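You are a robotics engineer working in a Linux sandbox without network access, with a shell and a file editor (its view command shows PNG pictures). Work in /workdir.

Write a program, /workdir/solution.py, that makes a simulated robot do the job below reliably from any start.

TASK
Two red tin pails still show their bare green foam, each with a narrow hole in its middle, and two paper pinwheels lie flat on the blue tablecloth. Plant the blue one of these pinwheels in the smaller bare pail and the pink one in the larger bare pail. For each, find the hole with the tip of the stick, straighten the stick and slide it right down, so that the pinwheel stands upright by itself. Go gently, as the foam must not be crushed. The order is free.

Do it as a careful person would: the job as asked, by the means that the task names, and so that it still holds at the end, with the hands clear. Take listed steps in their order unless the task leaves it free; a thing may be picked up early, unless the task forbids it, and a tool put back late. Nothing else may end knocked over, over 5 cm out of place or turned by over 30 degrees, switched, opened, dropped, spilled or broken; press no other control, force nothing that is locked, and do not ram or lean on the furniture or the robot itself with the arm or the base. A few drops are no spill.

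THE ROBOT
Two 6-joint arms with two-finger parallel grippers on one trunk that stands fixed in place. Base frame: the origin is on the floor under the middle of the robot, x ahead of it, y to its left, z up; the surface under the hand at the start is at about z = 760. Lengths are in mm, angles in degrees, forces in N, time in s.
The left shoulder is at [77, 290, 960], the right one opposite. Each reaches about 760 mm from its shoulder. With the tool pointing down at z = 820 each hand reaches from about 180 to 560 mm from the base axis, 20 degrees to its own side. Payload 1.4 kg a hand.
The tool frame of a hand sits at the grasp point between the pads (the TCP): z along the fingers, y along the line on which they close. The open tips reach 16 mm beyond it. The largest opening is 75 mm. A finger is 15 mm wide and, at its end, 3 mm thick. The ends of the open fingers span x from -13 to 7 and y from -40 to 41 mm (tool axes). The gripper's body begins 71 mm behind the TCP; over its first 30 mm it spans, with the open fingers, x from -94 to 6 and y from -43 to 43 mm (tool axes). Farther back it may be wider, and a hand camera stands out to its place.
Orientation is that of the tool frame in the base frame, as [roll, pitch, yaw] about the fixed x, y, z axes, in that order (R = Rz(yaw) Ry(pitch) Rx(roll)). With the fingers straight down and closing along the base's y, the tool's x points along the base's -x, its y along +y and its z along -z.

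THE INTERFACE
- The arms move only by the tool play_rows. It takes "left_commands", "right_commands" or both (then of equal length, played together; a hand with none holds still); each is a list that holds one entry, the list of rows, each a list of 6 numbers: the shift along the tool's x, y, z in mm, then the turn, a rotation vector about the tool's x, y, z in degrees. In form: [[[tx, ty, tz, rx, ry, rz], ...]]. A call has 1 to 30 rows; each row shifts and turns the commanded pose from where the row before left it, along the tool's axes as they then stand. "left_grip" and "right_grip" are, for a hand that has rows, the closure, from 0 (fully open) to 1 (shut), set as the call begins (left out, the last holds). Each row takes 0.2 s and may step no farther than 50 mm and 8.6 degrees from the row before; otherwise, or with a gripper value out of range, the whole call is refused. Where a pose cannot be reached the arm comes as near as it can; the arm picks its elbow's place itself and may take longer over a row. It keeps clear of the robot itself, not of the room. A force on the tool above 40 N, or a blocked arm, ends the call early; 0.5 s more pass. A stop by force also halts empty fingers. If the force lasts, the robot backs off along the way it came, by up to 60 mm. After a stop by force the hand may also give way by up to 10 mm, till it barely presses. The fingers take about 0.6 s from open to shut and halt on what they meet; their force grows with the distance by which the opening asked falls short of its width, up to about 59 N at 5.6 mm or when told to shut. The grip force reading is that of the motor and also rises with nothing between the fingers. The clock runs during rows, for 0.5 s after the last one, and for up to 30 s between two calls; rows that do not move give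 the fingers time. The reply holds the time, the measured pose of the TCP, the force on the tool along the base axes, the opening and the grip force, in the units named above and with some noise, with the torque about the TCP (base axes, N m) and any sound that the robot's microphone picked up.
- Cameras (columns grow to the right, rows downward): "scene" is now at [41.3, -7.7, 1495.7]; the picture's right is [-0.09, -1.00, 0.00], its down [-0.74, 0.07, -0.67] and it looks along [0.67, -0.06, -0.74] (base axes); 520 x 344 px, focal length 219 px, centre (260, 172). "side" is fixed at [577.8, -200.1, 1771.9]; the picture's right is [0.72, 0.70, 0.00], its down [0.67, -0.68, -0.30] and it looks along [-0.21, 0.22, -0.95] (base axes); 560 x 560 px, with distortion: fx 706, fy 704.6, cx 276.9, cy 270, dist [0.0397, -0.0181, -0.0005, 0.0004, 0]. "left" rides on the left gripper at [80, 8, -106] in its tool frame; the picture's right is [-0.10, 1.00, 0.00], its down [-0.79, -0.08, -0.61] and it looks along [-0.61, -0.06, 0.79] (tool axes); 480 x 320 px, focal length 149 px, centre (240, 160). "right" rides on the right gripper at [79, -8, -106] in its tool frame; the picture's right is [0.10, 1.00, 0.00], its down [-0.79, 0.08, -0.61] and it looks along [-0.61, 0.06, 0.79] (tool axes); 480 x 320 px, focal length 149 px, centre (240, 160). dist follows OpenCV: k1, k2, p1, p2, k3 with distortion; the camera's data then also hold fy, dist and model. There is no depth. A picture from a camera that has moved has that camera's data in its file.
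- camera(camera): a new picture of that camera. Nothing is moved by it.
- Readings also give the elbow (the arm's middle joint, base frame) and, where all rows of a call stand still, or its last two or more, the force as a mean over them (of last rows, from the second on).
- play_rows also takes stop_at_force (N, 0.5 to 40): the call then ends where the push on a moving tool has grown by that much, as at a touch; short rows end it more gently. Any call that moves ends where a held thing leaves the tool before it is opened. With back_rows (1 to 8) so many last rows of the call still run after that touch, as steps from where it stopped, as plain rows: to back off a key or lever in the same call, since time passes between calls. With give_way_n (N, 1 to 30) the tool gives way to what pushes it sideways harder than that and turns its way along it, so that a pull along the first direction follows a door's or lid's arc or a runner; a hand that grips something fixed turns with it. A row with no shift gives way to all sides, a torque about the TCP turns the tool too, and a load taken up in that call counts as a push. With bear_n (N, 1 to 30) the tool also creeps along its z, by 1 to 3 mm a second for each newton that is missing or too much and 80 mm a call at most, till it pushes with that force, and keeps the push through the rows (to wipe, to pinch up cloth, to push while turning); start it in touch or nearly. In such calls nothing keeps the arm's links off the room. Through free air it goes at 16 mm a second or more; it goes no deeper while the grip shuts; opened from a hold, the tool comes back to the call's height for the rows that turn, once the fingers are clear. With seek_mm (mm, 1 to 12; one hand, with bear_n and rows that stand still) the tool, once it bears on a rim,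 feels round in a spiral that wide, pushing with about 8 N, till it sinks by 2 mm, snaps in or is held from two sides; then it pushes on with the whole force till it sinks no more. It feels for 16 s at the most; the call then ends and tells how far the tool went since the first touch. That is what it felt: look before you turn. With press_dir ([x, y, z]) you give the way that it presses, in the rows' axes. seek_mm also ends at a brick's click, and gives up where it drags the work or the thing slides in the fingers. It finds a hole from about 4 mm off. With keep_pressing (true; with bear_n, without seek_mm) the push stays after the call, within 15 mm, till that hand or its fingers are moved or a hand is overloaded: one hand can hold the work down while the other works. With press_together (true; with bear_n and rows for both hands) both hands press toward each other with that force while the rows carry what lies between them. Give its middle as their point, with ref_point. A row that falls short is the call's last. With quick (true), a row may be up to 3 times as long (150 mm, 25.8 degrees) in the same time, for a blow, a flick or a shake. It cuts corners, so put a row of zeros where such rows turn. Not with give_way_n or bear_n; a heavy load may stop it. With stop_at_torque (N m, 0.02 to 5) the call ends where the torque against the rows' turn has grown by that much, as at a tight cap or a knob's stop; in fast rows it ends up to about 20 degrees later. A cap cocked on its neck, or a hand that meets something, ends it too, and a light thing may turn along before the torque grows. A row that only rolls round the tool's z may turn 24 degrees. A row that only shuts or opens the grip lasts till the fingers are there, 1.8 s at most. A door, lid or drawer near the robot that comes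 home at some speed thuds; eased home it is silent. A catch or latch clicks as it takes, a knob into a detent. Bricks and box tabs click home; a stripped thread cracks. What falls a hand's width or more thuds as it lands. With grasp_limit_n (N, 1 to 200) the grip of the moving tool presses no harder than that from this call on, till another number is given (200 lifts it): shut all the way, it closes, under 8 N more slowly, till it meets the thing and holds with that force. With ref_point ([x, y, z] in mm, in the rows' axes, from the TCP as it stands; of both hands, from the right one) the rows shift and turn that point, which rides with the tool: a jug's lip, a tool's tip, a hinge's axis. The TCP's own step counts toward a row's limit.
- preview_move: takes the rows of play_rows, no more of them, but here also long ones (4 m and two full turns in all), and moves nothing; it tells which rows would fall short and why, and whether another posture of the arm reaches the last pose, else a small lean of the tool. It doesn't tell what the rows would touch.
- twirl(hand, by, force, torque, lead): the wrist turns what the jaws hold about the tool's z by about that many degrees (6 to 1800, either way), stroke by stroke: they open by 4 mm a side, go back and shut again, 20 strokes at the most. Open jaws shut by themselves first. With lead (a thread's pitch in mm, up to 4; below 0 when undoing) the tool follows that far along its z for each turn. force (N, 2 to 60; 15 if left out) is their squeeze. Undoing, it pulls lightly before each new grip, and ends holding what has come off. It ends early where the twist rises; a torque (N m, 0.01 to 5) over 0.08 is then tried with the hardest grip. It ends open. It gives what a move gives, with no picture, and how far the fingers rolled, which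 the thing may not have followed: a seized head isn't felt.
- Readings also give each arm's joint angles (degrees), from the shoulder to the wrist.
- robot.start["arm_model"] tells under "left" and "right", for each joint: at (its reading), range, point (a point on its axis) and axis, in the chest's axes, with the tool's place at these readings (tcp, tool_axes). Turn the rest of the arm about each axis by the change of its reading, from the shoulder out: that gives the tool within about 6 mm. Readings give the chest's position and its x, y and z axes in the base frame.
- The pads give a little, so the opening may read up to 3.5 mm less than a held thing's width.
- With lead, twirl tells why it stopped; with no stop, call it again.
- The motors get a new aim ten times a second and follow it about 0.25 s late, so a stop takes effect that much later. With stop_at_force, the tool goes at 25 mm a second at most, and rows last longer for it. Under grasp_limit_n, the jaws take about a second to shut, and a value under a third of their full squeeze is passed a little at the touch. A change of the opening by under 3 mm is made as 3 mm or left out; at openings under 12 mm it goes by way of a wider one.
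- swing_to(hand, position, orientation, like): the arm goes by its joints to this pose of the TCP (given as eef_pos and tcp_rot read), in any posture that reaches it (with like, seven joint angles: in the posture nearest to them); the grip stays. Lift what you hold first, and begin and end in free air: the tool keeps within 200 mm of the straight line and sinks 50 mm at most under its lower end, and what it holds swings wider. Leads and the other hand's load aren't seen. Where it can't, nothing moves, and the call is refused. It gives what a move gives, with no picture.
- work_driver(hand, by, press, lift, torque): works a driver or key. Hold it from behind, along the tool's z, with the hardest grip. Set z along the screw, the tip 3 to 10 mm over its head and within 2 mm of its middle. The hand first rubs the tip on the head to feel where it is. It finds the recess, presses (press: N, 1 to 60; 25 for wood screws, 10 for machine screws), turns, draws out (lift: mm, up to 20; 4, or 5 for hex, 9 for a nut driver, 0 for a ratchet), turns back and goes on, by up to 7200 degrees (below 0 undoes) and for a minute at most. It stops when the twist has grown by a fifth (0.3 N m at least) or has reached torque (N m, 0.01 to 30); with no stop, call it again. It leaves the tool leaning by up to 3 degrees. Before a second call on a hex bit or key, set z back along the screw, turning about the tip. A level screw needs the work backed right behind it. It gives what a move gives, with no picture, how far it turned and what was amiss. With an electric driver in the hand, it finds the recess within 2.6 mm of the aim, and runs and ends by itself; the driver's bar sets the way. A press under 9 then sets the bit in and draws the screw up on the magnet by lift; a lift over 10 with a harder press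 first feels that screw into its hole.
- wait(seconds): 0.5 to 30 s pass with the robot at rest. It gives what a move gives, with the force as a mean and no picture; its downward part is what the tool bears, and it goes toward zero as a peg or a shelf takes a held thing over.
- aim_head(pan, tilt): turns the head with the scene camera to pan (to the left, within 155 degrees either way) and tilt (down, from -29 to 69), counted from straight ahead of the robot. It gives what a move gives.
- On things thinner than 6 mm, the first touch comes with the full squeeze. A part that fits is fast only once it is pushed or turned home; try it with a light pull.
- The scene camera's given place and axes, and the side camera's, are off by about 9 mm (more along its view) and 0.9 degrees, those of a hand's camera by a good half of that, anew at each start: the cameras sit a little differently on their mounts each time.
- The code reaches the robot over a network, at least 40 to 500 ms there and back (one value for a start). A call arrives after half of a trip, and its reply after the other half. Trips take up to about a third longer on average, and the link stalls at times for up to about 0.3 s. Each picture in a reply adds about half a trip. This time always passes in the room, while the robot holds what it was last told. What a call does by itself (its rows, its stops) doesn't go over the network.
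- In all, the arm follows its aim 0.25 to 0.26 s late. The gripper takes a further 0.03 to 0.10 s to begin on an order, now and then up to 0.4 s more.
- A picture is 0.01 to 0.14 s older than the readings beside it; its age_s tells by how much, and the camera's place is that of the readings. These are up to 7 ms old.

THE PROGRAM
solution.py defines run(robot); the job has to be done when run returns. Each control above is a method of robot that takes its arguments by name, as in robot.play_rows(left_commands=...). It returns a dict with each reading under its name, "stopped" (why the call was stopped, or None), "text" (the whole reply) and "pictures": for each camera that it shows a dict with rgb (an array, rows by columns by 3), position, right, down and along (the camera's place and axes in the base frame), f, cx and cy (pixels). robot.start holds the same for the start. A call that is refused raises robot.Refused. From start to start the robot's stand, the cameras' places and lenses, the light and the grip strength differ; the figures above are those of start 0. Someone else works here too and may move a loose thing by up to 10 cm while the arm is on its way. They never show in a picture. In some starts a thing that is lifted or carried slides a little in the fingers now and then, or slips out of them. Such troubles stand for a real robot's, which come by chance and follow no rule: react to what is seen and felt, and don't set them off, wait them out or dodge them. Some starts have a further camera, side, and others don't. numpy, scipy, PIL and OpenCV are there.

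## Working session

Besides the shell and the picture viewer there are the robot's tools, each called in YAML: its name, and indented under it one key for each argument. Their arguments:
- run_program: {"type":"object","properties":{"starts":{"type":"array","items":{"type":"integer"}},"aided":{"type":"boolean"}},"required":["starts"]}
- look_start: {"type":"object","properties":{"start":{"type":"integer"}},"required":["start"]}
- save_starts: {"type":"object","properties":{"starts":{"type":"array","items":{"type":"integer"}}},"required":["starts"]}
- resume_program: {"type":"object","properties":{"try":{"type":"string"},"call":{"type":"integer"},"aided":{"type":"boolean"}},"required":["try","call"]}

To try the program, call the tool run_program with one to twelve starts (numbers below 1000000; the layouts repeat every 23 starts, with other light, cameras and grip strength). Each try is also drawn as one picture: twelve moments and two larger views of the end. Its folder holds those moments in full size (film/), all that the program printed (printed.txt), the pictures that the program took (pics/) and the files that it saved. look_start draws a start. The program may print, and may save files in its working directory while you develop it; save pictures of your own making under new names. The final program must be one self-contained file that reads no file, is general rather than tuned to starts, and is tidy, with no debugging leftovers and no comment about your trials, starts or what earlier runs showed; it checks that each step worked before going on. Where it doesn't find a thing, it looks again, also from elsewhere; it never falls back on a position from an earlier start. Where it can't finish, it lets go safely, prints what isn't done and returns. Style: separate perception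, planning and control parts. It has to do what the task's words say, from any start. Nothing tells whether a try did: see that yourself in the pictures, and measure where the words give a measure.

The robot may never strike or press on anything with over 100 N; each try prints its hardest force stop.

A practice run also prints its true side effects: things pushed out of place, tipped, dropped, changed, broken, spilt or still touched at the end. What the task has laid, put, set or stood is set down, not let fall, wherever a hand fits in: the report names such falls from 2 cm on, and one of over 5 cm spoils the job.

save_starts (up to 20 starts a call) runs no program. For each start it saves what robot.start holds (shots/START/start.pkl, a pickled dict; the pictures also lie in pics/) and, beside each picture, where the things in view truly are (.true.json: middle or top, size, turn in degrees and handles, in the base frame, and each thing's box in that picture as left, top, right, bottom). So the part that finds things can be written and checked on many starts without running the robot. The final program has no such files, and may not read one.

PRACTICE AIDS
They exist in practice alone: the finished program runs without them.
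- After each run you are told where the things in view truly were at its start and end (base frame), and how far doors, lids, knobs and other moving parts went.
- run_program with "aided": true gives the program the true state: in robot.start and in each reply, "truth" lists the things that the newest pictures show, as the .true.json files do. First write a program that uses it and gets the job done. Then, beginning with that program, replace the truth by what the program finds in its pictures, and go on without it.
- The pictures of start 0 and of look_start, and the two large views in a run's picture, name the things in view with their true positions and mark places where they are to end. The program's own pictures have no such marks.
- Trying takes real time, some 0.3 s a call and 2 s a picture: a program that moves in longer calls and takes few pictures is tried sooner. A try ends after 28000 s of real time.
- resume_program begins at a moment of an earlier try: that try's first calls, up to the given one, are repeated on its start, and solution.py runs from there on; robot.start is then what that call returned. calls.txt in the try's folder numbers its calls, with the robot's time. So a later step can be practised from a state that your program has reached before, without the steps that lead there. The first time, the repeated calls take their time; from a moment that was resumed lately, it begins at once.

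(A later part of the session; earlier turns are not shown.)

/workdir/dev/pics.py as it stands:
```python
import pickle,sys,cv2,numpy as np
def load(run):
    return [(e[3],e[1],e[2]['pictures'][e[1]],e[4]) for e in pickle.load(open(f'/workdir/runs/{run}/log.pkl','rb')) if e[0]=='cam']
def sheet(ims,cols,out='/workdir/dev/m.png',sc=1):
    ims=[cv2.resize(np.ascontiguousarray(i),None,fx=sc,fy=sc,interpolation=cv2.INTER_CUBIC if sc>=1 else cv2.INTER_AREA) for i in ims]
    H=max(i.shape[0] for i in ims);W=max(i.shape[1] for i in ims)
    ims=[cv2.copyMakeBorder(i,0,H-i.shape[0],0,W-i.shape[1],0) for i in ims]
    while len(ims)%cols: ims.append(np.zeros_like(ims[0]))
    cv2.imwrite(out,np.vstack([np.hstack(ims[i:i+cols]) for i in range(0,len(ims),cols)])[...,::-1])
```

```bash
cd /workdir; cat src/p2a_chain.py src/p2b_planning.py
```

```text
# ======================================================================================
# Planning
# ======================================================================================

class Chain:
    """Kinematics of one arm: a yaw joint, three pitch joints and two crossing wrist joints."""

    def __init__(self, start, side):
        model = start["arm_model"][side]
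        chest, origin = np.array(start["chest axes"]), np.array(start["chest position"])
        self.moving = [i for i, (low, high) in enumerate(model["range"]) if high > low]
        self.home = np.array(model["at"])[self.moving] * DEG
        self.limits = np.array(model["range"])[self.moving] * DEG
        self.points = origin + np.array(model["point"])[self.moving] @ chest
        self.axes = unit(np.array(model["axis"])[self.moving] @ chest)
        tool = np.array(model["tool_axes"]) @ chest
        self.tool = Pose(origin + np.array(model["tcp"]) @ chest, frame(tool[2], tool[0]))
        camera = start["pictures"][side]
        self.lens = (np.array(camera["position"]) - self.tool.p) @ self.tool.R
        self.lens_axes = self.tool.R.T @ frame(camera["along"], camera["right"])
        self.lens_reach = (camera["cy"] + 3) / camera["f"]      # tangent to its picture's top

    def forward(self, q):
        """Tool position and axes, and the joints' points and axes, for rows of joint angles."""
        q = np.atleast_2d(q)
        R, t = np.tile(np.eye(3), (len(q), 1, 1)), np.zeros((len(q), 3))
        points, axes = [], []
        for point, axis, angle in zip(self.points, self.axes, (q - self.home).T):
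            points.append(t + R @ point)
            axes.append(R @ axis)
            R = R @ rotation(np.outer(angle, axis))
            t = points[-1] - R @ point
        return t + R @ self.tool.p, R @ self.tool.R, np.stack(points, 1), np.stack(axes, 1)

    def inverse(self, p, R):
        """Joint angles for rows of tool poses, and the room left to a limit or full stretch."""
        p, R = np.reshape(p, (-1, 3)), np.reshape(R, (-1, 3, 3))
        base, shoulder, elbow, wrist, p5, p6 = self.points
        yaw, pitch, _, _, a5, a6 = self.axes
        cross = p6 + a6 * dot(p5 - p6, a6)
        turn = R @ self.tool.R.T
        aim = p + turn @ (cross - self.tool.p)
        t1 = angle_about(yaw, cross - base, aim - base)
        back = rotation(np.outer(-t1, yaw))
        aim, turn = base + apply(back, aim - base), back @ turn
        bend = angle_about(a5, pitch, a6)
        t5 = np.sign(bend) * angle_between(pitch, turn @ a6) - bend
        e5 = rotation(np.outer(t5, a5))
        t234 = angle_about(pitch, e5 @ a6, turn @ a6)
        e234 = rotation(np.outer(t234, pitch))
        t6 = angle_about(a6, a5, apply((e234 @ e5).transpose(0, 2, 1), turn @ a5))
        upper, fore = elbow - shoulder, wrist - elbow
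        span = aim - e234 @ (cross - wrist) - shoulder
        cosine = (dot(span, span) - upper @ upper - fore @ fore) / (2 * norm(upper) * norm(fore))
        bend = angle_about(pitch, upper, fore)
        t3 = np.sign(bend) * np.arccos(np.clip(cosine, -1, 1)) - bend
        t2 = angle_about(pitch, upper + rotation(np.outer(t3, pitch)) @ fore, span)
        q = self.home + np.stack([t1, t2, t3, t234 - t2 - t3, t5, t6], axis=1)
        q = (q + np.pi) % (2 * np.pi) - np.pi
        room = np.minimum(q - self.limits[:, 0], self.limits[:, 1] - q).min(axis=1)
        slack = norm(upper) + norm(fore) - norm(span)
        return q, np.minimum(room, (slack - 8) * 0.4 * DEG)

    def solve(self, poses):
        return self.inverse([pose.p for pose in poses], [pose.R for pose in poses])

    def outward(self, pose):
        """The level direction, away from the shoulder, of the plane in which the arm bends."""
        way = unit(np.cross(self.forward(self.solve([pose])[0])[3][0, 1], UP))
        return way * np.sign(way @ (pose.p - self.points[0]))

    def poses(self, q):
        return [Pose(p, R) for p, R in zip(*self.forward(q)[:2])]


# ---------------------------------------------------------------------------- room to move

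def gripper_balls(gap):
    """Balls (x, y, z, radius) that cover a gripper, in the tool's axes; a finger's end is first."""
    y = gap / 2
    half = np.array([[0, y + 2, 9, 9], [-8, y + 6, -12, 13], [-20, y + 8, -34, 20],
                     [-35, y + 8, -58, 26], [-72, 22, -88, 24], [-18, 22, -88, 24]])
    return np.vstack([half, half * [1, -1, 1, 1], [-44, 0, -125, 38], [-44, 0, -165, 40]])


def hand_balls(chain, gap):
    """Balls that cover a gripper, and its camera on a stalk, in the tool's axes."""
    x, y, z = chain.lens
    stalk = [[5, y, -120, 13], [45, y, -120, 12]]
    return np.vstack([gripper_balls(gap), stalk, [x + 4, y, z - 6, 18]])


def pinwheel_balls(stick, start=0.0):
    """Balls that cover the stick from some way above its tip, and all that the vanes sweep."""
    kind = stick.kind
    shaft = stick.at(np.arange(start + STICK_RADIUS, kind.length, 20.0))
    hub = stick.at(kind.length - HUB_INSET) + VANE_OFFSET * stick.facing
    angles = np.r_[0:360:20] * DEG
    ring = np.outer(np.cos(angles), stick.axis) + np.outer(
        np.sin(angles), np.cross(stick.axis, stick.facing))
    paper = hub + np.vstack([(kind.vane_radius - 14) * ring, 0.55 * kind.vane_radius * ring[::2]])
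    return np.vstack([np.c_[shaft, np.full(len(shaft), STICK_RADIUS)],
                      np.c_[paper, np.full(len(paper), 16.0)]])


def placed_balls(p, R, balls):
    """Balls given in the tool's axes, for rows of tool poses."""
    centres = p[:, None] + balls[:, :3] @ R.transpose(0, 2, 1)
    return np.concatenate([centres, np.broadcast_to(balls[:, 3:], centres[..., :1].shape)], axis=-1)


def arm_balls(chain, q, gap, load=None):
    """Balls that cover an arm, and a pinwheel in its hand, for rows of joint angles."""
    p, R, points, _ = chain.forward(q)
    local = hand_balls(chain, gap)
    if load is not None:
        local = np.vstack([local, pinwheel_balls(load)])
    share = np.linspace(0, 1, 6)[:, None]
    links = np.concatenate([points[:, 2:3] * (1 - share) + points[:, 3:4] * share,
                            points[:, 4:5]], axis=1)
    links = np.concatenate([links, np.full(links.shape[:2] + (1,), 45.0)], axis=-1)
    return np.concatenate([placed_balls(p, R, local), links], axis=1)


def gap_between(balls, others):
    """For rows of balls, the least distance to a set of other balls."""
    centres = balls[..., :3].reshape(-1, 3)
    distance = cdist(centres, others[:, :3]) - others[:, 3]
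    return (distance.min(axis=1).reshape(balls.shape[:-1]) - balls[..., 3]).min(axis=-1)


def gap_to_pail(balls, kind, mouth):
    """For rows of balls, the least distance to a pail's wall and its foam."""
    r, z = norm(balls[..., :2] - mouth[:2]), balls[..., 2] - mouth[2] + kind.foam_height
    wall = np.array([kind.rim_radius - kind.foot_radius, kind.rim_height])
    spot = np.stack([r - kind.foot_radius, z], axis=-1)
    to_wall = norm(spot - np.clip(spot @ wall / (wall @ wall), 0, 1)[..., None] * wall)
    inside = spot[..., 0] * wall[1] < z * wall[0]
    to_foam = np.where(inside, z - kind.foam_height, np.inf)
    return (np.minimum(to_wall, to_foam) - balls[..., 3]).min(axis=-1)


class Table:
    """What is known of the things on the table."""

    def __init__(self):
        self.mouths = {}        # of each pail
        self.lying = {}         # pinwheels on the cloth
        self.planted = {}       # pinwheels in their pails
        self.display = np.inf   # the x at which the baskets and crates behind the pails begin

    def update(self, mouths, lying):
        """Take in what was seen from afar; a planted pinwheel goes where its pail has gone."""
        self.lying = lying
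        self.planted = {kind: stick for kind, stick in self.planted.items() if kind not in lying}
        planted = {kind.pail: kind for kind in self.planted}
        for pail, mouth in mouths.items():
            if pail in planted:
                if norm(mouth - self.mouths.get(pail, np.inf)) < 45:
                    continue
                self.planted[planted[pail]].tip = mouth - pail.hole_depth * UP
            self.mouths[pail] = mouth
        if mouths and np.isinf(self.display):
            self.display = max(mouth[0] for mouth in mouths.values()) + 120

    def clearance(self, balls, but=(), others=()):
        """For rows of balls, the least distance to all things but some, and to other balls."""
        x, z, radius = balls[..., 0], balls[..., 2], balls[..., 3]
        behind = np.minimum(np.maximum(self.display - x, z - TABLE - 100), self.display + 130 - x)
        gaps = [(behind - radius).min(axis=-1)]
        if "cloth" not in but:
            gaps.append((z - TABLE - radius).min(axis=-1))
        gaps += [gap_to_pail(balls, kind, mouth) for kind, mouth in self.mouths.items()
                 if kind not in but]
        things = [pinwheel_balls(stick) for stick in [*self.lying.values(), *self.planted.values()]
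                  if stick.kind not in but]
        gaps += [gap_between(balls, thing) for thing in [*things, *others]]
        return np.min(gaps, axis=0)


def rest_pose(chain):
    """Hand down, to its own side and out of the head's view of the table."""
    side = np.sign(chain.points[0][1])
    return Pose(np.array([250.0, 430.0 * side, TABLE + 250]), frame(-UP, [-1.0, 0.0, 0.0]))


def plan_route(chain, table, start, goal, gap, load, others):
    """Joint angles to pass through that keep clear of things, or None."""
    share = np.linspace(0, 1, 13)[:, None]

    def shortfall(vias):
        first = start + (vias[:, None] - start) * share
        q = np.concatenate([first, vias[:, None] + (goal - vias[:, None]) * share[1:]], axis=1)
        balls = arm_balls(chain, q.reshape(-1, 6), gap, load)
        clear = table.clearance(balls, others=others).reshape(len(vias), -1)
        tool = balls[:, 0, :3].reshape(len(vias), -1, 3)
        travel = norm(np.diff(tool, axis=1, prepend=tool[:, :1])).cumsum(axis=1)
        wanted = np.minimum(clear[:, :1] + 0.15 * travel, clear[:, -1:] + 0.15 * (
            travel[:, -1:] - travel))
        return (np.minimum(wanted - 3, 45) - clear).max(axis=1), travel[:, -1]

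    middle = (start + goal) / 2
    if shortfall(middle[None])[0][0] <= 0:
        return [goal]
    random = np.random.default_rng(0)
    for spread in (10, 20, 35):
        vias = start + (goal - start) * random.uniform(0, 1, (150, 1))
        vias += random.normal(size=vias.shape) * spread * DEG
        vias = np.clip(vias, chain.limits[:, 0] + 8 * DEG, chain.limits[:, 1] - 8 * DEG)
        short, length = shortfall(vias)
        cost = np.where(short <= 0, length + 150 * norm(vias - middle), np.inf)
        if np.isfinite(cost.min()):
            return [vias[cost.argmin()], goal]
    return None


# ---------------------------------------------------------------------------- picking up

GRIP_SLANT = 29 * DEG   # of the fingers toward the tip, so that the hand's camera sees the tip
APPROACH_GAP = 36.0     # between the fingers as they come down


@dataclass
class Grasp:
    side: str
    roll: float         # about the stick
    skew: float         # about the vertical; the fingers, as they shut, turn the stick by as much
    aside: np.ndarray   # so that the fingers, as they shut, draw the stick off the nearest pail

    def taken(self, stick):
        """A lying stick once the fingers have shut on it."""
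        return stick.turned(self.skew * UP, stick.grip).moved(self.aside)

    def pose(self, stick, back=0.0):
        """The tool's pose on the stick, or some way back along the fingers."""
        stick = self.taken(stick)
        onto = rotation(self.roll * stick.axis) @ stick.facing
        z = onto * np.cos(GRIP_SLANT) - stick.axis * np.sin(GRIP_SLANT)
        return Pose(stick.grip - back * z, frame(z, -stick.axis))

    def load(self, stick):
        """The stick in the shut fingers, in the tool's axes."""
        return self.pose(stick).inverse().carry(self.taken(stick))

    def like(self, other):
        return (self.side == other.side and self.skew == other.skew
                and abs(self.roll - other.roll) < 5 * DEG)


def plan_grasp(chains, table, stick, failed):
    """The grasp with the most room to take a lying pinwheel; one like a failed one counts less."""
    nearest = min(table.mouths.values(), key=lambda mouth: norm(mouth - stick.tip))
    sideways = unit(np.cross(stick.axis, UP))
    aside = 3.5 * sideways * np.sign(sideways @ (stick.tip - nearest))
    best = (np.inf, None)
    for side, skew, roll in product(chains, np.r_[-24:25:8] * DEG, np.r_[-30:31:3] * DEG):
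        grasp, chain = Grasp(side, roll, skew, aside), chains[side]
        q, room = chain.solve([grasp.pose(stick, back) for back in (0, 40, 80, 120, 160)])
        if room.min() < 2 * DEG:
            continue
        clear = table.clearance(arm_balls(chain, q, APPROACH_GAP), but=("cloth", stick.kind)).min()
        swept = table.clearance(pinwheel_balls(grasp.taken(stick))[None], but=("cloth", stick.kind))
        reach = norm((table.mouths[stick.kind.pail] - chain.points[0])[:2])
        cost = (abs(roll) / DEG + 2 * max(0, 25 - clear) + 4 * max(0, 12 - room.min() / DEG)
                + 0.2 * reach + 12 * sum(map(grasp.like, failed)))
        if skew:
            cost += 10 + 1.5 * abs(skew) / DEG + 3 * max(0, 10 - swept[0])
        if clear > 2 and cost < best[0]:
            best = (cost, grasp)
    return best[1]


def plan_lift(chain, table, pose, load):
    """Two poses that take a pinwheel off the cloth and out from under the pails' flare."""
    best = (np.inf, [pose.shifted(30 * UP), pose.shifted(160 * UP)])
    for azimuth, length in product(np.r_[0:360:20] * DEG, (0, 25, 50, 75)):
        away = length * heading(azimuth)
        way = [pose.shifted(0.6 * away + 30 * UP), pose.shifted(away + 160 * UP)]
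        steps = [pose.shifted((way[0].p - pose.p) * share) for share in (0.5, 1)]
        steps += [way[0].shifted((way[1].p - way[0].p) * share) for share in (0.25, 0.5, 0.75, 1)]
        q, room = chain.solve(steps)
        clear = table.clearance(arm_balls(chain, q, 8, load), but=("cloth",))
        cost = 0.1 * length + np.maximum(0, 25 - clear).sum() + max(0, 8 - room.min() / DEG)
        if room.min() > 0 and cost < best[0]:
            best = (cost, way)
    return best[1]


def plan_set_down(chain, table, load, former):
    """The tool's pose that lays a held pinwheel on the cloth again, or None.

    It goes near where it lay, and hardly nearer to the table's edge.
    """
    hub = former.at(former.kind.length - HUB_INSET)
    best = (np.inf, None)
    for turn, x, y in product(np.r_[-18:19:6] * DEG, (-12, 0, 25, 50), np.r_[-60:61:20]):
        laid = former.turned(turn * UP, hub).moved(np.array([x, y, 0]))
        R = frame(laid.axis, laid.facing) @ frame(load.axis, load.facing).T
        pose = Pose(laid.tip - R @ load.tip, R)
        q, room = chain.solve([pose.shifted(above * UP) for above in (0, 50, 100, 150)])
        if room.min() < 2 * DEG or laid.tip[0] < min(former.tip[0] - 12, hub[0] - 45):
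            continue
        clear = table.clearance(arm_balls(chain, q, APPROACH_GAP, load), but=("cloth",)).min()
        cost = (0.15 * np.hypot(x, y) + 0.5 * abs(turn) / DEG + max(0, 30 - clear)
                + max(0, 20 - room.min() / DEG))
        if clear > 0 and cost < best[0]:
            best = (cost, pose)
    return best[1]


# ---------------------------------------------------------------------------- planting

STAGES = ((150.0, 85.0), (55.0, 52.0), (8.0, 26.0))    # tip short of the mouth, and above it
ENTRY_LEAN = 6 * DEG    # of the stick, away from the arm, so that the tip's edge dips in first
RUN_IN = 45.0           # height over the mouth from which the tip comes down at it
# A tip that is pressed on the foam slides, so it is to land short of the mouth.  Places for one
# touch after another, along the way that it slides and across it:
LANDINGS = np.array([[-2.0, 0.0], [-2.0, 0.0], [-2.4, 0.0], [-2.2, 0.5], [-2.2, -0.5], [-1.6, 0.0]])
LEAST_SLANT = 17 * DEG  # of the fingers to the stick, for the hand's camera to pass the rim
LAST_DROP = 16.0        # the stick may be let go this far above the hole's bottom at the most


@dataclass
class Sighting:
    """A held stick as seen relative to the mouth of its hole, and what the arm read meanwhile."""
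    stick: Stick
    pose: Pose
    mouth: np.ndarray       # where the arm's readings put it

    def aim(self, tip, axis=UP):
        """The tool's pose that gives the stick a direction and its tip a place by the mouth."""
        turned = self.pose.turned(np.cross(self.stick.axis, axis), self.mouth + self.stick.tip)
        return turned.shifted(tip - self.stick.tip)


def slide_way(chain, pose):
    """The way a pressed tip slides (outward and along the fingers), and the way across that."""
    way = unit(chain.outward(pose) + unit(across(pose.R[:, 2], UP)))
    return np.array([way, np.cross(UP, way)])


def landing_of(track):
    """Of a pressed tip's track: how far along it landed, and how far aside it passed the mouth."""
    landed = track[np.argmax(track[:, 2] < 1.0):]
    return np.array([landed[0, 0], landed[np.argmin(np.abs(landed[:, 0] + 0.5)), 1]])


def entry_axis(chain, seen):
    """The stick's direction as its tip meets the foam: leaning as far as the arm's reach allows."""
    axes = [unit(UP + lean * chain.outward(seen.pose)) for lean in np.linspace(ENTRY_LEAN, -DEG, 8)]
    room = chain.solve([seen.aim(RUN_IN * UP, axis) for axis in axes])[1]
    return axes[np.argmax(room >= min(6 * DEG, room.max()))]


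def upright_pose(load, tip, yaw):
    """The tool's pose that holds a stick upright on a point, the fingers pointing along yaw."""
    R = frame(UP, heading(yaw)) @ frame(load.axis, np.array([0.0, 0.0, 1.0])).T
    return Pose(tip - R @ load.tip, R)


def stage_pose(load, mouth, yaw, stage):
    short, above = stage
    return upright_pose(load, mouth - short * heading(yaw) + above * UP, yaw)


def clear_of_stick(pose):
    """Where an opened hand goes from an upright stick: back, and up over the pail's rim."""
    return pose.shifted(85 * UP - 65 * unit(across(pose.R[:, 2], UP)))


def watch_poses(chain, mouth):
    """Tool poses within reach whose camera has a mouth in the clear part of its picture."""
    azimuth, elevation, distance, right, down, roll = (v.ravel() for v in np.meshgrid(
        np.r_[90:271:10] * DEG, np.r_[32, 40, 48] * DEG, [175.0, 200.0, 230.0, 265.0],
        [-0.8, -0.4, 0.0, 0.4, 0.8], [-0.7, -0.45], np.r_[0:360:20] * DEG))
    sight = -heading(azimuth) * np.cos(elevation)[:, None] - np.outer(np.sin(elevation), UP)
    ray = unit(np.stack([right, down, np.ones_like(down)], axis=1))
    outer = frame(sight, apply(rotation(sight * roll[:, None]), across(UP, sight)))
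    lens_axes = outer @ frame(ray, np.array([0.0, 1.0, 0.0])).transpose(0, 2, 1)
    R = lens_axes @ chain.lens_axes.T
    p = mouth - sight * distance[:, None] - R @ chain.lens
    q, room = chain.inverse(p, R)
    top = ray * distance[:, None] + 70 * lens_axes[:, 2]
    top = top[:, :2] / top[:, 2:]
    in_sight = (np.abs(top) < [1.4, 0.95]).all(axis=1) & (top[:, 1] < 0.9 * np.abs(top[:, 0]) - 0.1)
    cost = 0.12 * distance + 25 * (1 + lens_axes[:, 2, 2]) + np.maximum(0, 15 - room / DEG)
    keep = (room > 7 * DEG) & in_sight
    return q[keep], azimuth[keep], cost[keep]


@dataclass
class Planting:
    yaw: float              # of the holding hand's fingers
    watch: np.ndarray       # joint angles of the watching arm
    cost: float


def plan_planting(holder, watcher, table, load):
    """How one hand holds the pinwheel over its pail, and from where the other one watches."""
    kind = load.kind
    mouth = table.mouths[kind.pail]
    watch, azimuth, watch_cost = watch_poses(watcher, mouth)
    watch_balls = arm_balls(watcher, watch, 0)
    watch_clear = table.clearance(watch_balls)
    best = None
    for yaw in np.r_[-70:71:10] * DEG:
        heights = [*STAGES, (0.0, RUN_IN), (0.0, 5.0), (0.0, -kind.pail.hole_depth)]
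        poses = [stage_pose(load, mouth, yaw, stage) for stage in heights]
        q, room = holder.solve(poses + [clear_of_stick(poses[-1])])
        balls = arm_balls(holder, q[:-1], 8, load)
        clear = table.clearance(balls, but=(kind.pail, "cloth")).min()
        if room.min() < 0 or clear < 0:
            continue
        cost = 0.5 * max(0, 60 - clear) + 1.5 * max(0, 25 - room.min() / DEG)
        cost += 0.05 * abs(yaw) / DEG + 0.3 * max(0, abs(q[-2, 4] / DEG - 90) - 35)
        standing = pinwheel_balls(poses[-1].carry(load))[None]
        for pail, other in table.mouths.items():
            if pail is not kind.pail and not table.planted:
                nearest = (norm(standing[..., :2] - other[:2]) - standing[..., 3]).min()
                cost += 0.15 * max(0, 200 - nearest)
        apart = np.abs(np.sin(azimuth - yaw))
        hopeful = np.flatnonzero((apart > 0.7) & (watch_clear > 30))
        if not len(hopeful):
            continue
        clear = np.minimum(gap_between(watch_balls[hopeful], balls.reshape(-1, 4)),
                           watch_clear[hopeful])
        total = cost + watch_cost[hopeful] + 50 * (1 - apart[hopeful]) + np.maximum(0, 55 - clear)
        total[clear < 30] = np.inf
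        if total.min() < (best.cost if best else np.inf):
            best = Planting(yaw, watch[hopeful[total.argmin()]], total.min())
    return best


def depth_in_reach(load):
    """How deep a held stick can go into its hole before the gripper nears the rim or the foam."""
    tool, pail = upright_pose(load, np.zeros(3), 0.0), load.kind.pail
    drops = np.arange(0.0, 180.0)
    balls = placed_balls(tool.p - np.outer(drops, UP), np.tile(tool.R, (len(drops), 1, 1)),
                         gripper_balls(2 * STICK_RADIUS))
    return min(drops[np.argmax(gap_to_pail(balls, pail, np.zeros(3)) < 3)], pail.hole_depth)


def fit_to_plant(chain, load):
    """Whether a stick is held with its tip in the hand's sight, and can go right down."""
    _, down, along = (load.tip - chain.lens) @ chain.lens_axes
    return (-down / along < chain.lens_reach and -load.axis[2] > np.sin(LEAST_SLANT)
            and depth_in_reach(load) >= load.kind.pail.hole_depth - LAST_DROP)
```

```bash
cd /workdir; cat src/p3a_arm.py src/p3b_job.py; cat build.sh
```

```text
# ======================================================================================
# Control
# ======================================================================================

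LEAD_LIMIT = np.array([10, 10, 25, 3 * DEG, 3 * DEG, 3 * DEG])
GENTLE_LAG = 11.0       # so much more lag of a hand that is held up makes a push of about 4 N
TURNING_LAG = 10.0      # a free hand that has to turn back may stand still till it lags so much
FORCE_LIMIT = 8.5       # N as read, of which some 2 N are friction in the joints
JOINT_STEP = 5 * DEG    # the most that a joint is to turn in a row
ROUNDS = 16             # of looking and going on with the job, before it is given up
EMPTY_GAP = 3.0         # shut fingers that are nearer than this hold nothing


class Trouble(Exception):
    """A step didn't work out."""


class Misheld(Trouble):
    """The pinwheel can't be planted as it lies in the fingers."""


class Arm:
    """One arm: its readings, the pose it was last told, and moves that allow for its friction."""

    def __init__(self, robot, side):
        self.robot, self.side, self.chain = robot, side, Chain(robot.start, side)
        self.read(robot.start)
        self.told = self.pose
        self.load = None        # the held pinwheel, in the tool's axes
        self.lead = np.zeros(6)  # by how much the arm must be told to go beyond its aim

    def read(self, reply):
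        turn = Rotation.from_euler("xyz", reply[f"{self.side}_tcp_rot"], degrees=True)
        self.pose = Pose(np.array(reply[f"{self.side}_eef_pos"], float), turn.as_matrix())
        self.q = self.joints(self.pose)
        self.gap = reply[f"{self.side}_opening"]
        self.force = np.array(reply[f"{self.side}_force"])

    def joints(self, pose):
        return self.chain.solve([pose])[0][0]

    def balls(self):
        return arm_balls(self.chain, self.q, self.gap, self.load)[0]

    def look(self):
        return View.of(self.robot.camera(camera=self.side)["pictures"][self.side])

    def look_in_hand(self):
        """A picture, placed in the tool's axes."""
        return self.look().placed(self.chain.lens, self.chain.lens_axes)

    def tool_of(self, view):
        """The tool's pose in the frame in which a view of its camera is placed."""
        R = view.R @ self.chain.lens_axes.T
        return Pose(view.p - R @ self.chain.lens, R)

    def play(self, poses, **options):
        """Pass through poses, one a row."""
        for first in range(0, len(poses), 30):
            rows, told = [], self.told
            for pose in poses[first:first + 30]:
                step = np.r_[(pose.p - told.p) @ told.R, rotvec_of(told.R.T @ pose.R) / DEG]
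                rows.append(step.tolist())
                told = pose
            reply = self.robot.play_rows(**{f"{self.side}_commands": [rows]}, **options)
            self.read(reply)
            self.told = told
            if reply["stopped"] or "out of reach" in reply["text"]:
                self.told = self.pose
                why = reply["stopped"] or "out of reach"
                raise Trouble(f"the {self.side} arm was stopped: {why}")

    def grip(self, gap):
        """Open or shut the fingers, and give them time."""
        self.play([self.told] * 5, **{f"{self.side}_grip": 1 - gap / 75.0})

    def along(self, path, speed, least_rows=0.0):
        """Follow a finely drawn path at about so many mm a row, easing in and out."""
        steps = np.array([a.error_to(b) for a, b in zip(path, path[1:])])
        rows = np.r_[0, np.maximum(norm(steps[:, :3]), 250 * norm(steps[:, 3:])).cumsum()] / speed
        count = int(np.ceil(1.3 * max(rows[-1], least_rows) + 1e-6))
        time = np.arange(1, count + 1) / count
        marks = np.interp(time - 0.11 * np.sin(2 * np.pi * time), rows / max(rows[-1], 1e-9),
                          np.arange(len(path)))
        index = np.minimum(marks.astype(int), len(steps) - 1)
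        self.play([path[i].plus(steps[i] * (mark - i)) for i, mark in zip(index, marks)])

    def move(self, goal, speed=15.0):
        self.along([self.told, goal], speed)
        self.lead = self.error(self.told)

    def follow(self, route, speed=20.0):
        """Go by the joints through rows of joint angles."""
        knots = [self.joints(self.told), *route]
        q = np.vstack([np.linspace(a, b, 20)[1:] for a, b in zip(knots, knots[1:])])
        path = [self.told, *self.chain.poses(q)]
        swing = np.abs(np.diff(knots, axis=0)).max(axis=1).sum()
        self.along(path, speed, least_rows=swing / JOINT_STEP)
        self.lead = self.error(self.told)

    def point(self, pose):
        """What is steered: the tip of the held stick, or else the grasp point."""
        return pose.carry(self.load).tip if self.load else pose.p

    def error(self, goal):
        return np.r_[self.point(goal) - self.point(self.pose), self.pose.error_to(goal)[3:]]

    def steer(self, goal, speed, gain):
        """Go toward a pose, and take a share of what is still missing into the lead."""
        told = goal.turned(self.lead[3:], self.point(goal)).shifted(self.lead[:3])
        self.along([self.told, told], speed)
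        error = self.error(goal)
        self.lead = np.clip(self.lead + gain * error, -LEAD_LIMIT, LEAD_LIMIT)
        note('steer', self.side, self.point(self.pose), error[:3], error[3:] / DEG, self.lead[:3], self.force)  #DEV
        return error

    def settle(self, goal, within, speed=8.0):
        """Steer until the steered point is within some mm of its place."""
        for _ in range(8):
            if norm(self.steer(goal, speed, gain=0.7)[:3]) < within:
                break

    def touch_down(self, goal, step=3.5):
        """Go toward a pose in short steps, and ease off where something holds the hand up."""
        start, way, slack = self.pose, self.error(goal), TURNING_LAG

        def pose_at(share):
            return start.turned(share * way[3:], self.point(start)).shifted(share * way[:3])

        count = int(np.ceil(max(norm(way[:3]), 150 * norm(way[3:])) / step))
        for share in np.arange(1, count + 1) / count:
            height = self.point(self.pose)[2]
            error = self.steer(pose_at(share), step / 1.5, np.array([0.4, 0.4, 0, 0.1, 0.1, 0.1]))
            if height - self.point(self.pose)[2] > 0.6 * step:
                self.lead[2] += 0.25 * error[2]
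                slack = 3.0
            elif -error[2] > slack:
                self.settle(pose_at(share + (3.5 - error[2]) / way[2]), within=1.5, speed=3)
                return

    def lag(self):
        """How far the steered point is above where it was told to be; a measure of the push."""
        return self.point(self.pose)[2] - self.point(self.told)[2]

    def creep(self, goal, step, turn_gain=0.0):
        """Go down (or up) to a goal's height, steering sideways; stops short if held up.

        The steps all go one way, which keeps the joints' friction, and so the error, steady.
        """
        for _ in range(int(abs(self.error(goal)[2] / step) + 15)):
            error = self.error(goal)
            if error[2] / step < 0.5 or -np.sign(step) * self.force[2] > FORCE_LIMIT:
                break
            turned = self.told.turned(turn_gain * error[3:], self.point(self.told))
            self.play([turned.shifted(np.r_[0.45 * error[:2], step])])
            note(' steer ', self.side, self.error(goal)[:3], self.error(goal)[3:] / DEG, 'lag', self.lag(), self.force)  #DEV
        self.lead = self.error(self.told)


class Job:
    """The steps of the job, each with its check, and what is done when one doesn't work out."""

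    def __init__(self, robot):
        self.robot = robot
        self.arms = {side: Arm(robot, side) for side in ("left", "right")}
        self.table = Table()
        self.to_do = [PINK, BLUE]
        self.former = None      # how the held pinwheel lay
        self.failed = {PINK: [], BLUE: []}      # grasps that were begun, but came to nothing

    def other(self, arm):
        return self.arms["left" if arm.side == "right" else "right"]

    def holder(self):
        return next((arm for arm in self.arms.values() if arm.load), None)

    # ------------------------------------------------------------------------ getting about

    def travel(self, arm, q):
        route = plan_route(arm.chain, self.table, arm.q, q, arm.gap, arm.load,
                           [self.other(arm).balls()])
        if route is None:
            raise Trouble(f"the {arm.side} arm has no clear way")
        arm.follow(route)

    def park(self):
        """Take the empty hands out of the way."""
        for arm in self.arms.values():
            pose = rest_pose(arm.chain)
            if not arm.load and norm(arm.told.p - pose.p) > 20:
                self.travel(arm, arm.joints(pose))

    def loose(self):
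        """The pinwheels that are neither planted nor held."""
        holder = self.holder()
        return [kind for kind in self.to_do if not (holder and holder.load.kind is kind)]

    def survey(self):
        """Find the pails and the loose pinwheels with the head, turning it till all are seen."""
        mouths, lying = {}, {}
        for pan, tilt in ((0, 55), (20, 62), (-20, 62), (0, 42), (45, 55), (-45, 55)):
            self.robot.aim_head(pan=pan, tilt=tilt)
            view = View.of(self.robot.camera(camera="scene")["pictures"]["scene"])
            seen = survey_pails(view)
            for kind in self.loose():
                mouth = seen.get(kind.pail)
                if mouth is not None and stands_in_hole(view.placed(view.p - mouth, view.R), kind):
                    foot = mouth - kind.pail.hole_depth * UP
                    self.table.planted.setdefault(kind, Stick(kind, foot, UP, heading(0.0)))
                    self.to_do.remove(kind)
            mouths = {**seen, **mouths}
            if not all(kind in lying for kind in self.loose()):
                lying = {**survey_pinwheels(view), **lying}
            if set(self.loose()) <= set(lying) and all(kind.pail in mouths for kind in self.to_do):
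                break
        self.table.update(mouths, {kind: lying[kind] for kind in self.loose() if kind in lying})
        note('survey', {k.name: m for k, m in mouths.items()}, {k.name: (s.tip, s.axis) for k, s in lying.items()})  #DEV

    # ------------------------------------------------------------------------ picking up

    def find_stick(self, arm, expected, doubt, longer=0.0):
        seen = lying_stick(arm.look(), expected, doubt, longer)
        if seen is None:
            raise Trouble(f"the {expected.kind.name} isn't where it was")
        off = seen.grip - expected.grip
        note('stick', seen.tip - expected.tip)  #DEV
        if norm(across(off, expected.axis)) > doubt or abs(off @ expected.axis) > doubt + longer:
            raise Trouble(f"the {expected.kind.name} has moved")
        return seen

    def choose_grasp(self, arms, lying):
        chains = {arm.side: arm.chain for arm in arms}
        grasp = plan_grasp(chains, self.table, lying, self.failed[lying.kind])
        if grasp is None:
            raise Trouble(f"there is no room to take the {lying.kind.name}")
        note('grasp', grasp)  #DEV
        return grasp

    def pick(self, kind):
        lying = self.table.lying[kind]
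        grasp = self.choose_grasp(self.arms.values(), lying)
        arm, level = self.arms[grasp.side], unit(across(lying.axis, UP))
        arm.grip(APPROACH_GAP)
        self.travel(arm, arm.joints(grasp.pose(lying, 180).shifted(-55 * level)))
        stick = self.find_stick(arm, lying, doubt=65, longer=40)
        unseen = (lying.tip - stick.tip) @ level
        if unseen > 25:
            lying = lying.moved(-unseen * level)
            grasp = self.choose_grasp([arm], lying)
        self.failed[kind].append(grasp)
        arm.settle(grasp.pose(stick, 75), within=2.5)
        for back, doubt in ((35, 25), (16, 15)):
            stick = self.find_stick(arm, stick, doubt)
            arm.settle(grasp.pose(stick, back), within=2.5)
        arm.touch_down(grasp.pose(stick, -7))
        arm.grip(0)
        note('shut', arm.gap, arm.pose.inverse().carry(stick).grip)  #DEV
        load = stick_in_hand(arm.look_in_hand(), grasp.load(stick))
        if not (load and EMPTY_GAP < arm.gap < 10 and fit_to_plant(arm.chain, load)):
            arm.grip(APPROACH_GAP)
            raise Trouble(f"the fingers missed the {kind.name}")
        arm.load, self.former = load, lying
        self.failed[kind].clear()
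        note('LOAD', held(arm))  #DEV
        del self.table.lying[kind]
        for pose in plan_lift(arm.chain, self.table, grasp.pose(lying), load):
            arm.move(Pose(pose.p + stick.grip - lying.grip, arm.told.R), speed=8)
        self.check_load(arm)
        return arm

    def check_load(self, arm):
        """See how the stick now lies in the fingers."""
        arm.load = stick_in_hand(arm.look_in_hand(), arm.load) or arm.load
        note('LOAD', held(arm))  #DEV
        self.check_hold(arm)

    def check_hold(self, arm):
        if arm.gap < EMPTY_GAP:
            raise Trouble(f"the {arm.load.kind.name} has left the fingers")
        if not fit_to_plant(arm.chain, arm.load):
            raise Misheld(f"the {arm.load.kind.name} has slid in the fingers")

    def set_down(self, holder):
        """Lay the held pinwheel on the cloth again."""
        holder.load = holder.load.moved(-holder.load.nearest(np.zeros(3)))
        pose = plan_set_down(holder.chain, self.table, holder.load, self.former)
        if pose is None:
            raise Trouble(f"there is no room to lay the {holder.load.kind.name} down")
        self.travel(holder, holder.joints(pose.shifted(150 * UP)))
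        holder.settle(pose.shifted(35 * UP), within=4)
        self.table.lying[holder.load.kind] = pose.carry(holder.load)
        holder.load = None
        holder.touch_down(pose.shifted(-10 * UP))
        holder.grip(APPROACH_GAP)
        self.back_off(holder)

    # ------------------------------------------------------------------------ planting

    def find_foam(self, arm, pail):
        foam = locate_foam(arm.look(), pail, self.table.mouths[pail])
        if foam is None:
            raise Trouble(f"the {arm.side} hand doesn't see the {pail.name}")
        return foam

    def sight(self, holder, watched=True):
        """The held stick relative to the mouth of its hole, seen from one hand or from both."""
        self.check_hold(holder)
        pail = holder.load.kind.pail
        own = self.find_foam(holder, pail).local_view()
        tool = holder.tool_of(own)
        stick = tool.carry(holder.load)
        if watched:
            views = [own, self.find_foam(self.other(holder), pail).local_view()]
            guess = stick  #DEV
            stick = held_stick(views, tool, holder.load)
            if stick is None:
                self.check_load(holder)
                raise Trouble("the stick is out of sight")
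            holder.load = tool.inverse().carry(stick)
            note('two', stick.tip - guess.tip, held(holder))  #DEV
            self.check_hold(holder)
            if norm(stick.tip[:2]) > 45:
                raise Trouble(f"the {pail.name} has moved")
        note('sight', stick.tip, stick.axis[:2] / DEG, truth(stick.kind))  #DEV
        return Sighting(stick, holder.pose, holder.point(holder.pose) - stick.tip)

    def bring(self, holder):
        """Carry the stick upright to just over its hole, and set the other hand to watch."""
        pail, watcher, table = holder.load.kind.pail, self.other(holder), self.table
        for _ in range(3):
            self.check_hold(holder)
            plan = plan_planting(holder.chain, watcher.chain, table, holder.load)
            if plan is None:
                raise Misheld(f"there is no room at the {pail.name}")
            pose = stage_pose(holder.load, table.mouths[pail], plan.yaw, STAGES[0])
            self.travel(holder, holder.joints(pose))
            self.check_load(holder)
            shift = across(self.find_foam(holder, pail).mouth - table.mouths[pail], UP)
            table.mouths[pail] = table.mouths[pail] + shift
            note('foam', shift, plan.yaw / DEG, holder.q / DEG)  #DEV
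            if norm(shift) < 12:
                break
        watcher.grip(0)
        self.travel(watcher, plan.watch)
        for short, above in STAGES[1:]:
            seen = self.sight(holder, watched=False)
            holder.settle(seen.aim(above * UP - short * heading(plan.yaw)), within=4)

    def feel_for_hole(self, holder, mouth, ways):
        """Press the tip lightly on the foam; gives whether it sank in, and the way it went."""
        lag, track = holder.lag(), []
        for _ in range(12):
            holder.play([holder.told.shifted(-2.2 * UP)])
            tip = np.vstack([ways, UP]) @ (holder.point(holder.pose) - mouth)
            track.append(tip)
            note('press', tip, 'lag', holder.lag(), holder.force)  #DEV
            if tip[2] < -6 or tip[0] > 3.5 or holder.lag() > lag + GENTLE_LAG:
                break
        note('ENTER', tip[2] < -4.5, tip)  #DEV
        return tip[2] < -4.5, np.array(track)

    def seen_in_hole(self, holder, axis):
        kind = holder.load.kind
        view = self.find_foam(self.other(holder), kind.pail).local_view()
        note('INHOLE', stands_in_hole(view, kind, axis))  #DEV
        return stands_in_hole(view, kind, axis)

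    def find_hole(self, holder):
        """Put the tip of the leaning stick into the hole; gives the last sighting."""
        seen, allowance = self.sight(holder), np.zeros(2)
        for landing in LANDINGS:
            ways, leaning = slide_way(holder.chain, holder.pose), entry_axis(holder.chain, seen)
            target = (landing + allowance) @ ways
            note("lean", leaning / DEG, allowance)  #DEV
            holder.settle(seen.aim(target + RUN_IN * UP, leaning), within=3, speed=5)
            for above, turn_gain in ((22, 0.3), (8, 0.15)):
                holder.creep(seen.aim(target + above * UP, leaning), step=-3, turn_gain=turn_gain)
                seen = self.sight(holder)
            holder.creep(seen.aim(target + 1.5 * UP, leaning), step=-3)
            sank, track = self.feel_for_hole(holder, seen.mouth, ways)
            if sank and self.seen_in_hole(holder, leaning):
                return seen
            allowance += 0.45 * np.clip(landing - landing_of(track), -2, 2)
            holder.move(holder.told.shifted(RUN_IN * UP), speed=5)
            seen = self.sight(holder)
        raise Trouble("the tip doesn't find the hole")

    def slide_down(self, holder, seen):
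        """Straighten the stick while it goes down the hole."""
        kind = holder.load.kind
        hole = across(holder.point(holder.pose) - seen.mouth, UP)
        reach = depth_in_reach(holder.load)
        holder.creep(seen.aim(hole - reach * UP), step=-3.5, turn_gain=0.3)
        depth = seen.mouth[2] - holder.point(holder.pose)[2]
        self.other(holder).look(); note('SLIDE', reach, depth, holder.lag(), holder.force, truth(kind))  #DEV
        if depth < kind.pail.hole_depth - LAST_DROP - 2:
            holder.creep(seen.aim(hole + 15 * UP), step=5, turn_gain=0.3)
            raise Misheld(f"the {kind.name} doesn't go right down")

    def release(self, holder):
        kind, facing = holder.load.kind, unit(across(holder.pose.carry(holder.load).facing, UP))
        holder.grip(26)
        holder.load = None
        holder.move(clear_of_stick(holder.told), speed=8)
        foot = self.table.mouths[kind.pail] - kind.pail.hole_depth * UP
        self.table.planted[kind] = Stick(kind, foot, UP, facing)
        stands = stands_in_hole(self.find_foam(self.other(holder), kind.pail).local_view(), kind)
        note('DONE', kind.name, stands, truth(kind))  #DEV
        if not stands:
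            raise Trouble(f"the {kind.name} isn't seen to stand")
        self.to_do.remove(kind)

    # ------------------------------------------------------------------------ the whole job

    def back_off(self, arm):
        """Raise a hand, and what it holds, over the pails' rims."""
        if arm.gap < EMPTY_GAP:
            arm.load = None
        if arm.load and arm.told.carry(arm.load).axis[2] > 0.7:
            rise = TABLE + 195 - arm.point(arm.told)[2]
        else:
            rise = TABLE + 250 - arm.told.p[2]
        if rise > 20:
            way = UP if arm.load or arm.told.R[2, 2] > -0.7 else -arm.told.R[:, 2]
            arm.move(arm.told.shifted(min(rise, 140) * way), speed=8)

    def plant_next(self):
        holder = self.holder()
        self.park()
        self.survey()
        if not self.to_do:
            return
        if not holder:
            ready = [kind for kind in self.table.lying if kind.pail in self.table.mouths]
            if not ready:
                raise Trouble("no loose pinwheel with a bare pail is in sight")
            self.to_do.sort(key=lambda kind: kind is ready[0])     # the other one has the next turn
            holder = self.pick(ready[0])
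        self.bring(holder)
        self.slide_down(holder, self.find_hole(holder))
        self.release(holder)

    def attempt(self, step, *arguments):
        """Do a step; gives what went wrong, if anything did."""
        try:
            step(*arguments)
        except (Trouble, self.robot.Refused, ValueError) as trouble:
            note('TROUBLE', trouble if isinstance(trouble, Trouble) else traceback.format_exc()[-600:])  #DEV
            return trouble
        return None

    def work(self):
        setbacks = 0            # with the present hold
        for _ in range(ROUNDS):
            trouble = self.attempt(self.plant_next)
            if not self.to_do:
                break
            if trouble:
                for arm in self.arms.values():
                    self.attempt(self.back_off, arm)
            setbacks = setbacks + 1 if self.holder() else 0
            if self.holder() and (isinstance(trouble, Misheld) or setbacks > 2):
                self.attempt(self.park)
                self.attempt(self.set_down, self.holder())
        self.finish(trouble)

    def finish(self, trouble):
        """Lay down what is still held, take the hands away and tell what isn't done."""
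        for _ in range(2):
            self.attempt(self.park)
            holder = self.holder()
            if holder and self.attempt(self.set_down, holder):
                self.attempt(self.back_off, holder)
        self.attempt(self.park)
        for kind in self.to_do:
            print(f"Not done: the {kind.name} isn't seen to stand in the {kind.pail.name}.")
        if self.to_do:
            print(f"The last trouble was that {trouble}.")


def run(robot):
    Job(robot).work()
#!/bin/bash
# ./build.sh dev [extra.py] | final
cd /workdir
if [ "$1" = final ]; then cat src/p*.py | grep -v '#DEV$' > solution.py; else cat src/p*.py $2 dev/foot.py > solution.py; fi
python3 -c "import ast;ast.parse(open('solution.py').read())" && wc -l solution.py
```

View /workdir/runs/036_start3114/film.png

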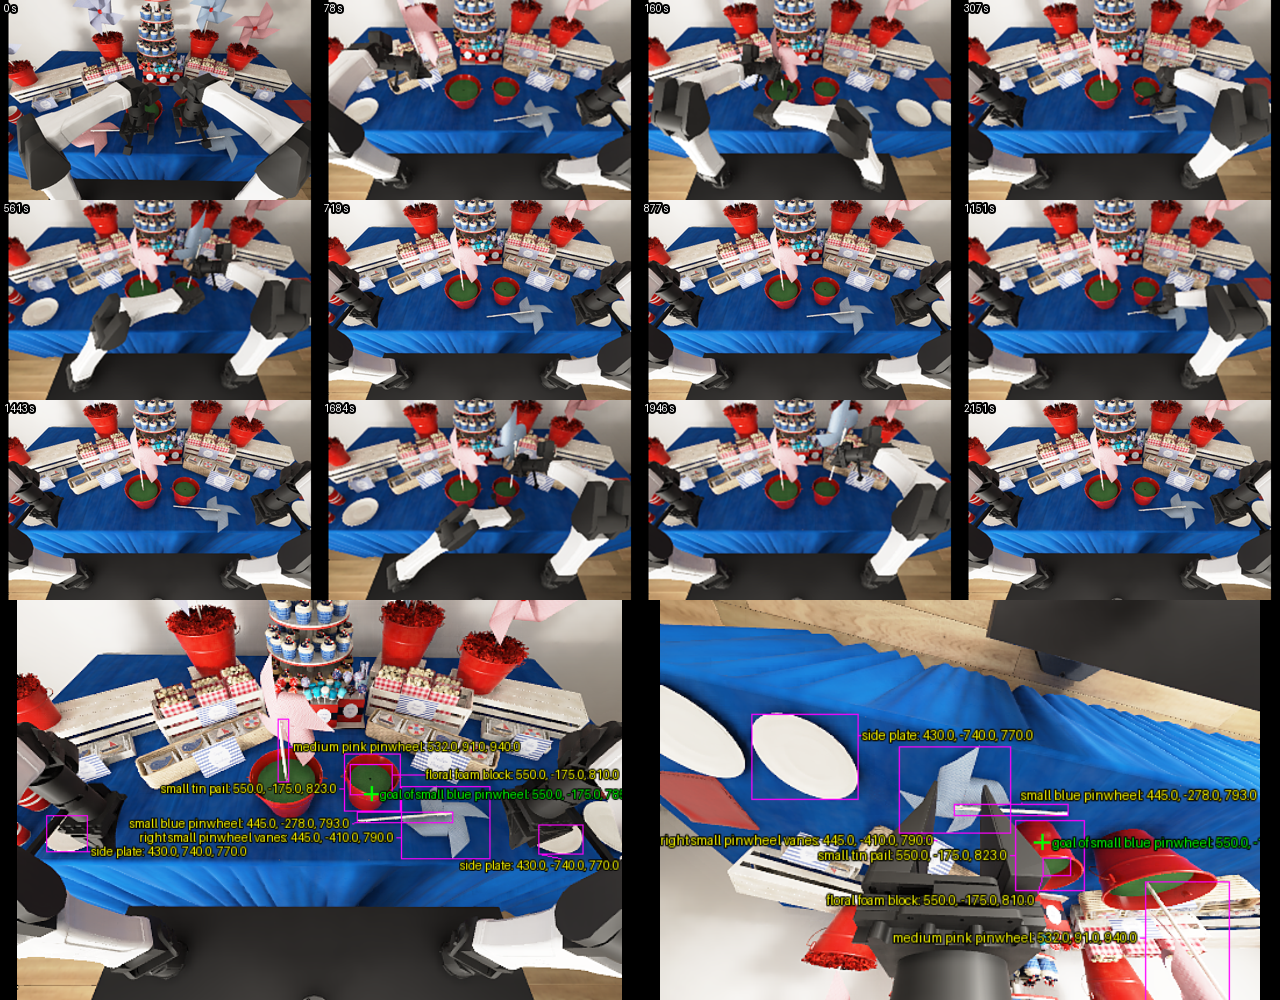

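```bash
cd /workdir; ls runs/036_start3114/pics | grep png | tr '\n' ' '; echo; cat dev/view.py; cat dev/t18.py | head -40; cat dev/lib.py | head -40
```

```text
000_left.png 000_right.png 000_scene.png 000_side.png 006_scene.png 011_left.png 014_left.png 016_left.png 037_left.png 041_left.png 045_left.png 046_left.png 052_left.png 056_left.png 060_left.png 061_right.png 075_left.png 076_right.png 084_left.png 085_right.png 094_right.png 1000_right.png 1001_right.png 1005_right.png 1008_right.png 1010_right.png 1011_left.png 1012_right.png 1044_scene.png 1047_right.png 1050_right.png 1053_right.png 1063_right.png 1066_right.png 1069_right.png 1070_right.png 1072_right.png 1073_right.png 1077_right.png 1079_right.png 1081_right.png 1082_left.png 1083_right.png 134_scene.png 136_left.png 162_scene.png 165_right.png 169_right.png 172_right.png 183_right.png 186_right.png 214_scene.png 218_right.png 222_right.png 224_right.png 234_right.png 238_right.png 241_right.png 242_right.png 247_right.png 251_right.png 254_right.png 255_left.png 256_right.png 294_scene.png 298_right.png 301_right.png 304_right.png 316_right.png 319_right.png 323_right.png 324_right.png 326_right.png 327_right.png 331_right.png 333_right.png 335_right.png 336_left.png 337_right.png 373_scene.png 377_right.png 380_right.png 383_right.png 394_right.png 397_right.png 423_scene.png 427_right.png 430_right.png 433_right.png 443_right.png 447_right.png 450_right.png 451_right.png 455_right.png 459_right.png 461_right.png 462_left.png 463_right.png 498_scene.png 502_right.png 505_right.png 508_right.png 518_right.png 521_right.png 525_right.png 526_right.png 530_right.png 534_right.png 536_right.png 537_left.png 538_right.png 574_scene.png 578_right.png 583_right.png 586_right.png 596_right.png 599_right.png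 603_right.png 604_right.png 608_right.png 610_right.png 612_right.png 613_left.png 614_right.png 648_scene.png 652_right.png 654_right.png 657_right.png 667_right.png 670_right.png 673_right.png 674_right.png 676_right.png 677_right.png 679_right.png 680_right.png 685_right.png 687_right.png 689_right.png 690_left.png 691_right.png 725_scene.png 729_right.png 733_right.png 736_right.png 746_right.png 749_right.png 779_scene.png 783_right.png 786_right.png 790_right.png 800_right.png 803_right.png 806_right.png 807_right.png 811_right.png 815_right.png 817_right.png 818_left.png 819_right.png 852_scene.png 856_right.png 859_right.png 861_right.png 871_right.png 874_right.png 877_right.png 878_right.png 880_right.png 881_right.png 883_right.png 884_right.png 888_right.png 891_right.png 894_right.png 895_left.png 896_right.png 922_scene.png 926_right.png 930_right.png 932_right.png 942_right.png 945_right.png 975_scene.png 979_right.png 982_right.png 984_right.png 994_right.png 997_right.png 
import sys, cv2, numpy as np
# view.py out scale cols file[:x0,y0,x1,y1] ...
out,sc,cols=sys.argv[1],float(sys.argv[2]),int(sys.argv[3]); ims=[]
for a in sys.argv[4:]:
    f,_,c=a.partition(':'); im=cv2.imread(f)
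    if c: x0,y0,x1,y1=map(int,c.split(',')); im=im[y0:y1,x0:x1]
    im=cv2.resize(im,None,fx=sc,fy=sc,interpolation=cv2.INTER_CUBIC if sc>=1 else cv2.INTER_AREA)
    cv2.putText(im,f.split('/')[-1][:-4],(3,12),0,0.4,(0,255,255),1); ims.append(im)
H=max(i.shape[0] for i in ims);W=max(i.shape[1] for i in ims)
ims=[cv2.copyMakeBorder(i,0,H-i.shape[0],0,W-i.shape[1],0) for i in ims]
while len(ims)%cols: ims.append(np.zeros_like(ims[0]))
cv2.imwrite(out,np.vstack([np.hstack(ims[i:i+cols]) for i in range(0,len(ims),cols)]))
from lib import *
import re
runs = sys.argv[1:]
for d in sorted(sum((glob.glob('../runs/' + r) for r in runs), [])):
    log = pickle.load(open(d + '/log.pkl', 'rb')); lines = open(d + '/notes.txt').read().split('\n'); fresh = False; out = []
    for i, l in enumerate(lines):
        m = re.match(r'\s*(\d+) LOAD L (\S+) s (\S+).*TL (\S+) s (\S+)', l)
        if m and ' shut ' in lines[i - 1]: fresh = True; L, s, tl0 = float(m[2]), float(m[3]) * DEG, float(m[5])
        if m: tl = float(m[5])
        if fresh and (' two ' in l or 'out of sight' in l):
            fresh = False; n = int(l.split()[0])
            side = log[n - 1][1]['camera']; kind = PINK if side == 'left' else BLUE; ch = Chain(log[0][2], side)
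            mouth = true_mouth(log[n][3], kind)
            vs = [locate_foam(View.of(log[k][2]['pictures'][log[k][1]['camera']]), kind.pail, mouth).local_view() for k in (n - 1, n)]
            R = vs[0].R @ ch.lens_axes.T; tool = Pose(vs[0].p - R @ ch.lens, R)
            ax = -np.array([np.cos(s), 0, np.sin(s)]); load = Stick(kind, -L * ax, ax, unit(across(np.array([0, 0, 1.]), ax)))
            t0 = time.time(); st = held_stick(vs, tool, load); t0 = time.time() - t0
            if st is None: out.append(f'{n}:None'); continue
            h = tool.inverse().carry(st); T = true_stick(log[n][3], kind)
            err = st.tip - (T.tip - mouth); px = vs[0].project(st.tip)
            if norm(err) > 4 or tl - tl0 < -9 or angle_between(T.axis, st.axis) > 3 * DEG:
                out.append(f"{n}: L{-h.tip @ h.axis:.0f} s{np.arcsin(-h.axis[2]) / DEG:.0f} g{h.nearest(np.zeros(3))[2]:.0f} dTL{tl - tl0:.0f} err{norm(err):.1f}/{angle_between(T.axis, st.axis) / DEG:.1f} row{px[1]:.0f} {t0:.1f}s")
            else: out.append('.')
    print(d[8:], ' | '.join(out))
import pickle,sys,time,glob
sys.path.insert(0,'/workdir/dev')
from pics import *
for _f in sorted(glob.glob('/workdir/src/p*.py')): exec(compile(open(_f).read(),_f,'exec'))
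np.set_printoptions(precision=2,suppress=True,linewidth=170)
NAMES={PINK:('medium pink pinwheel','left medium pinwheel vanes','floral foam block big'),BLUE:('small blue pinwheel','right small pinwheel vanes','floral foam block small')}
def true_stick(K,kind):
    n,v,_=NAMES[kind]; c=np.array(K[n]['centre']); ax=np.array(K[v]['axis']); u=unit(np.array(K[v]['pivot'])-11*ax-c); u=unit(across(u,unit(ax)))
    return Stick(kind,c-u*kind.length/2,u,ax)
def true_mouth(K,kind):
    t=K.get(NAMES[kind][2])
    return None if t is None else np.r_[t['centre'][:2],t['foot_top_z'][1]]
def note(*a): pass
```

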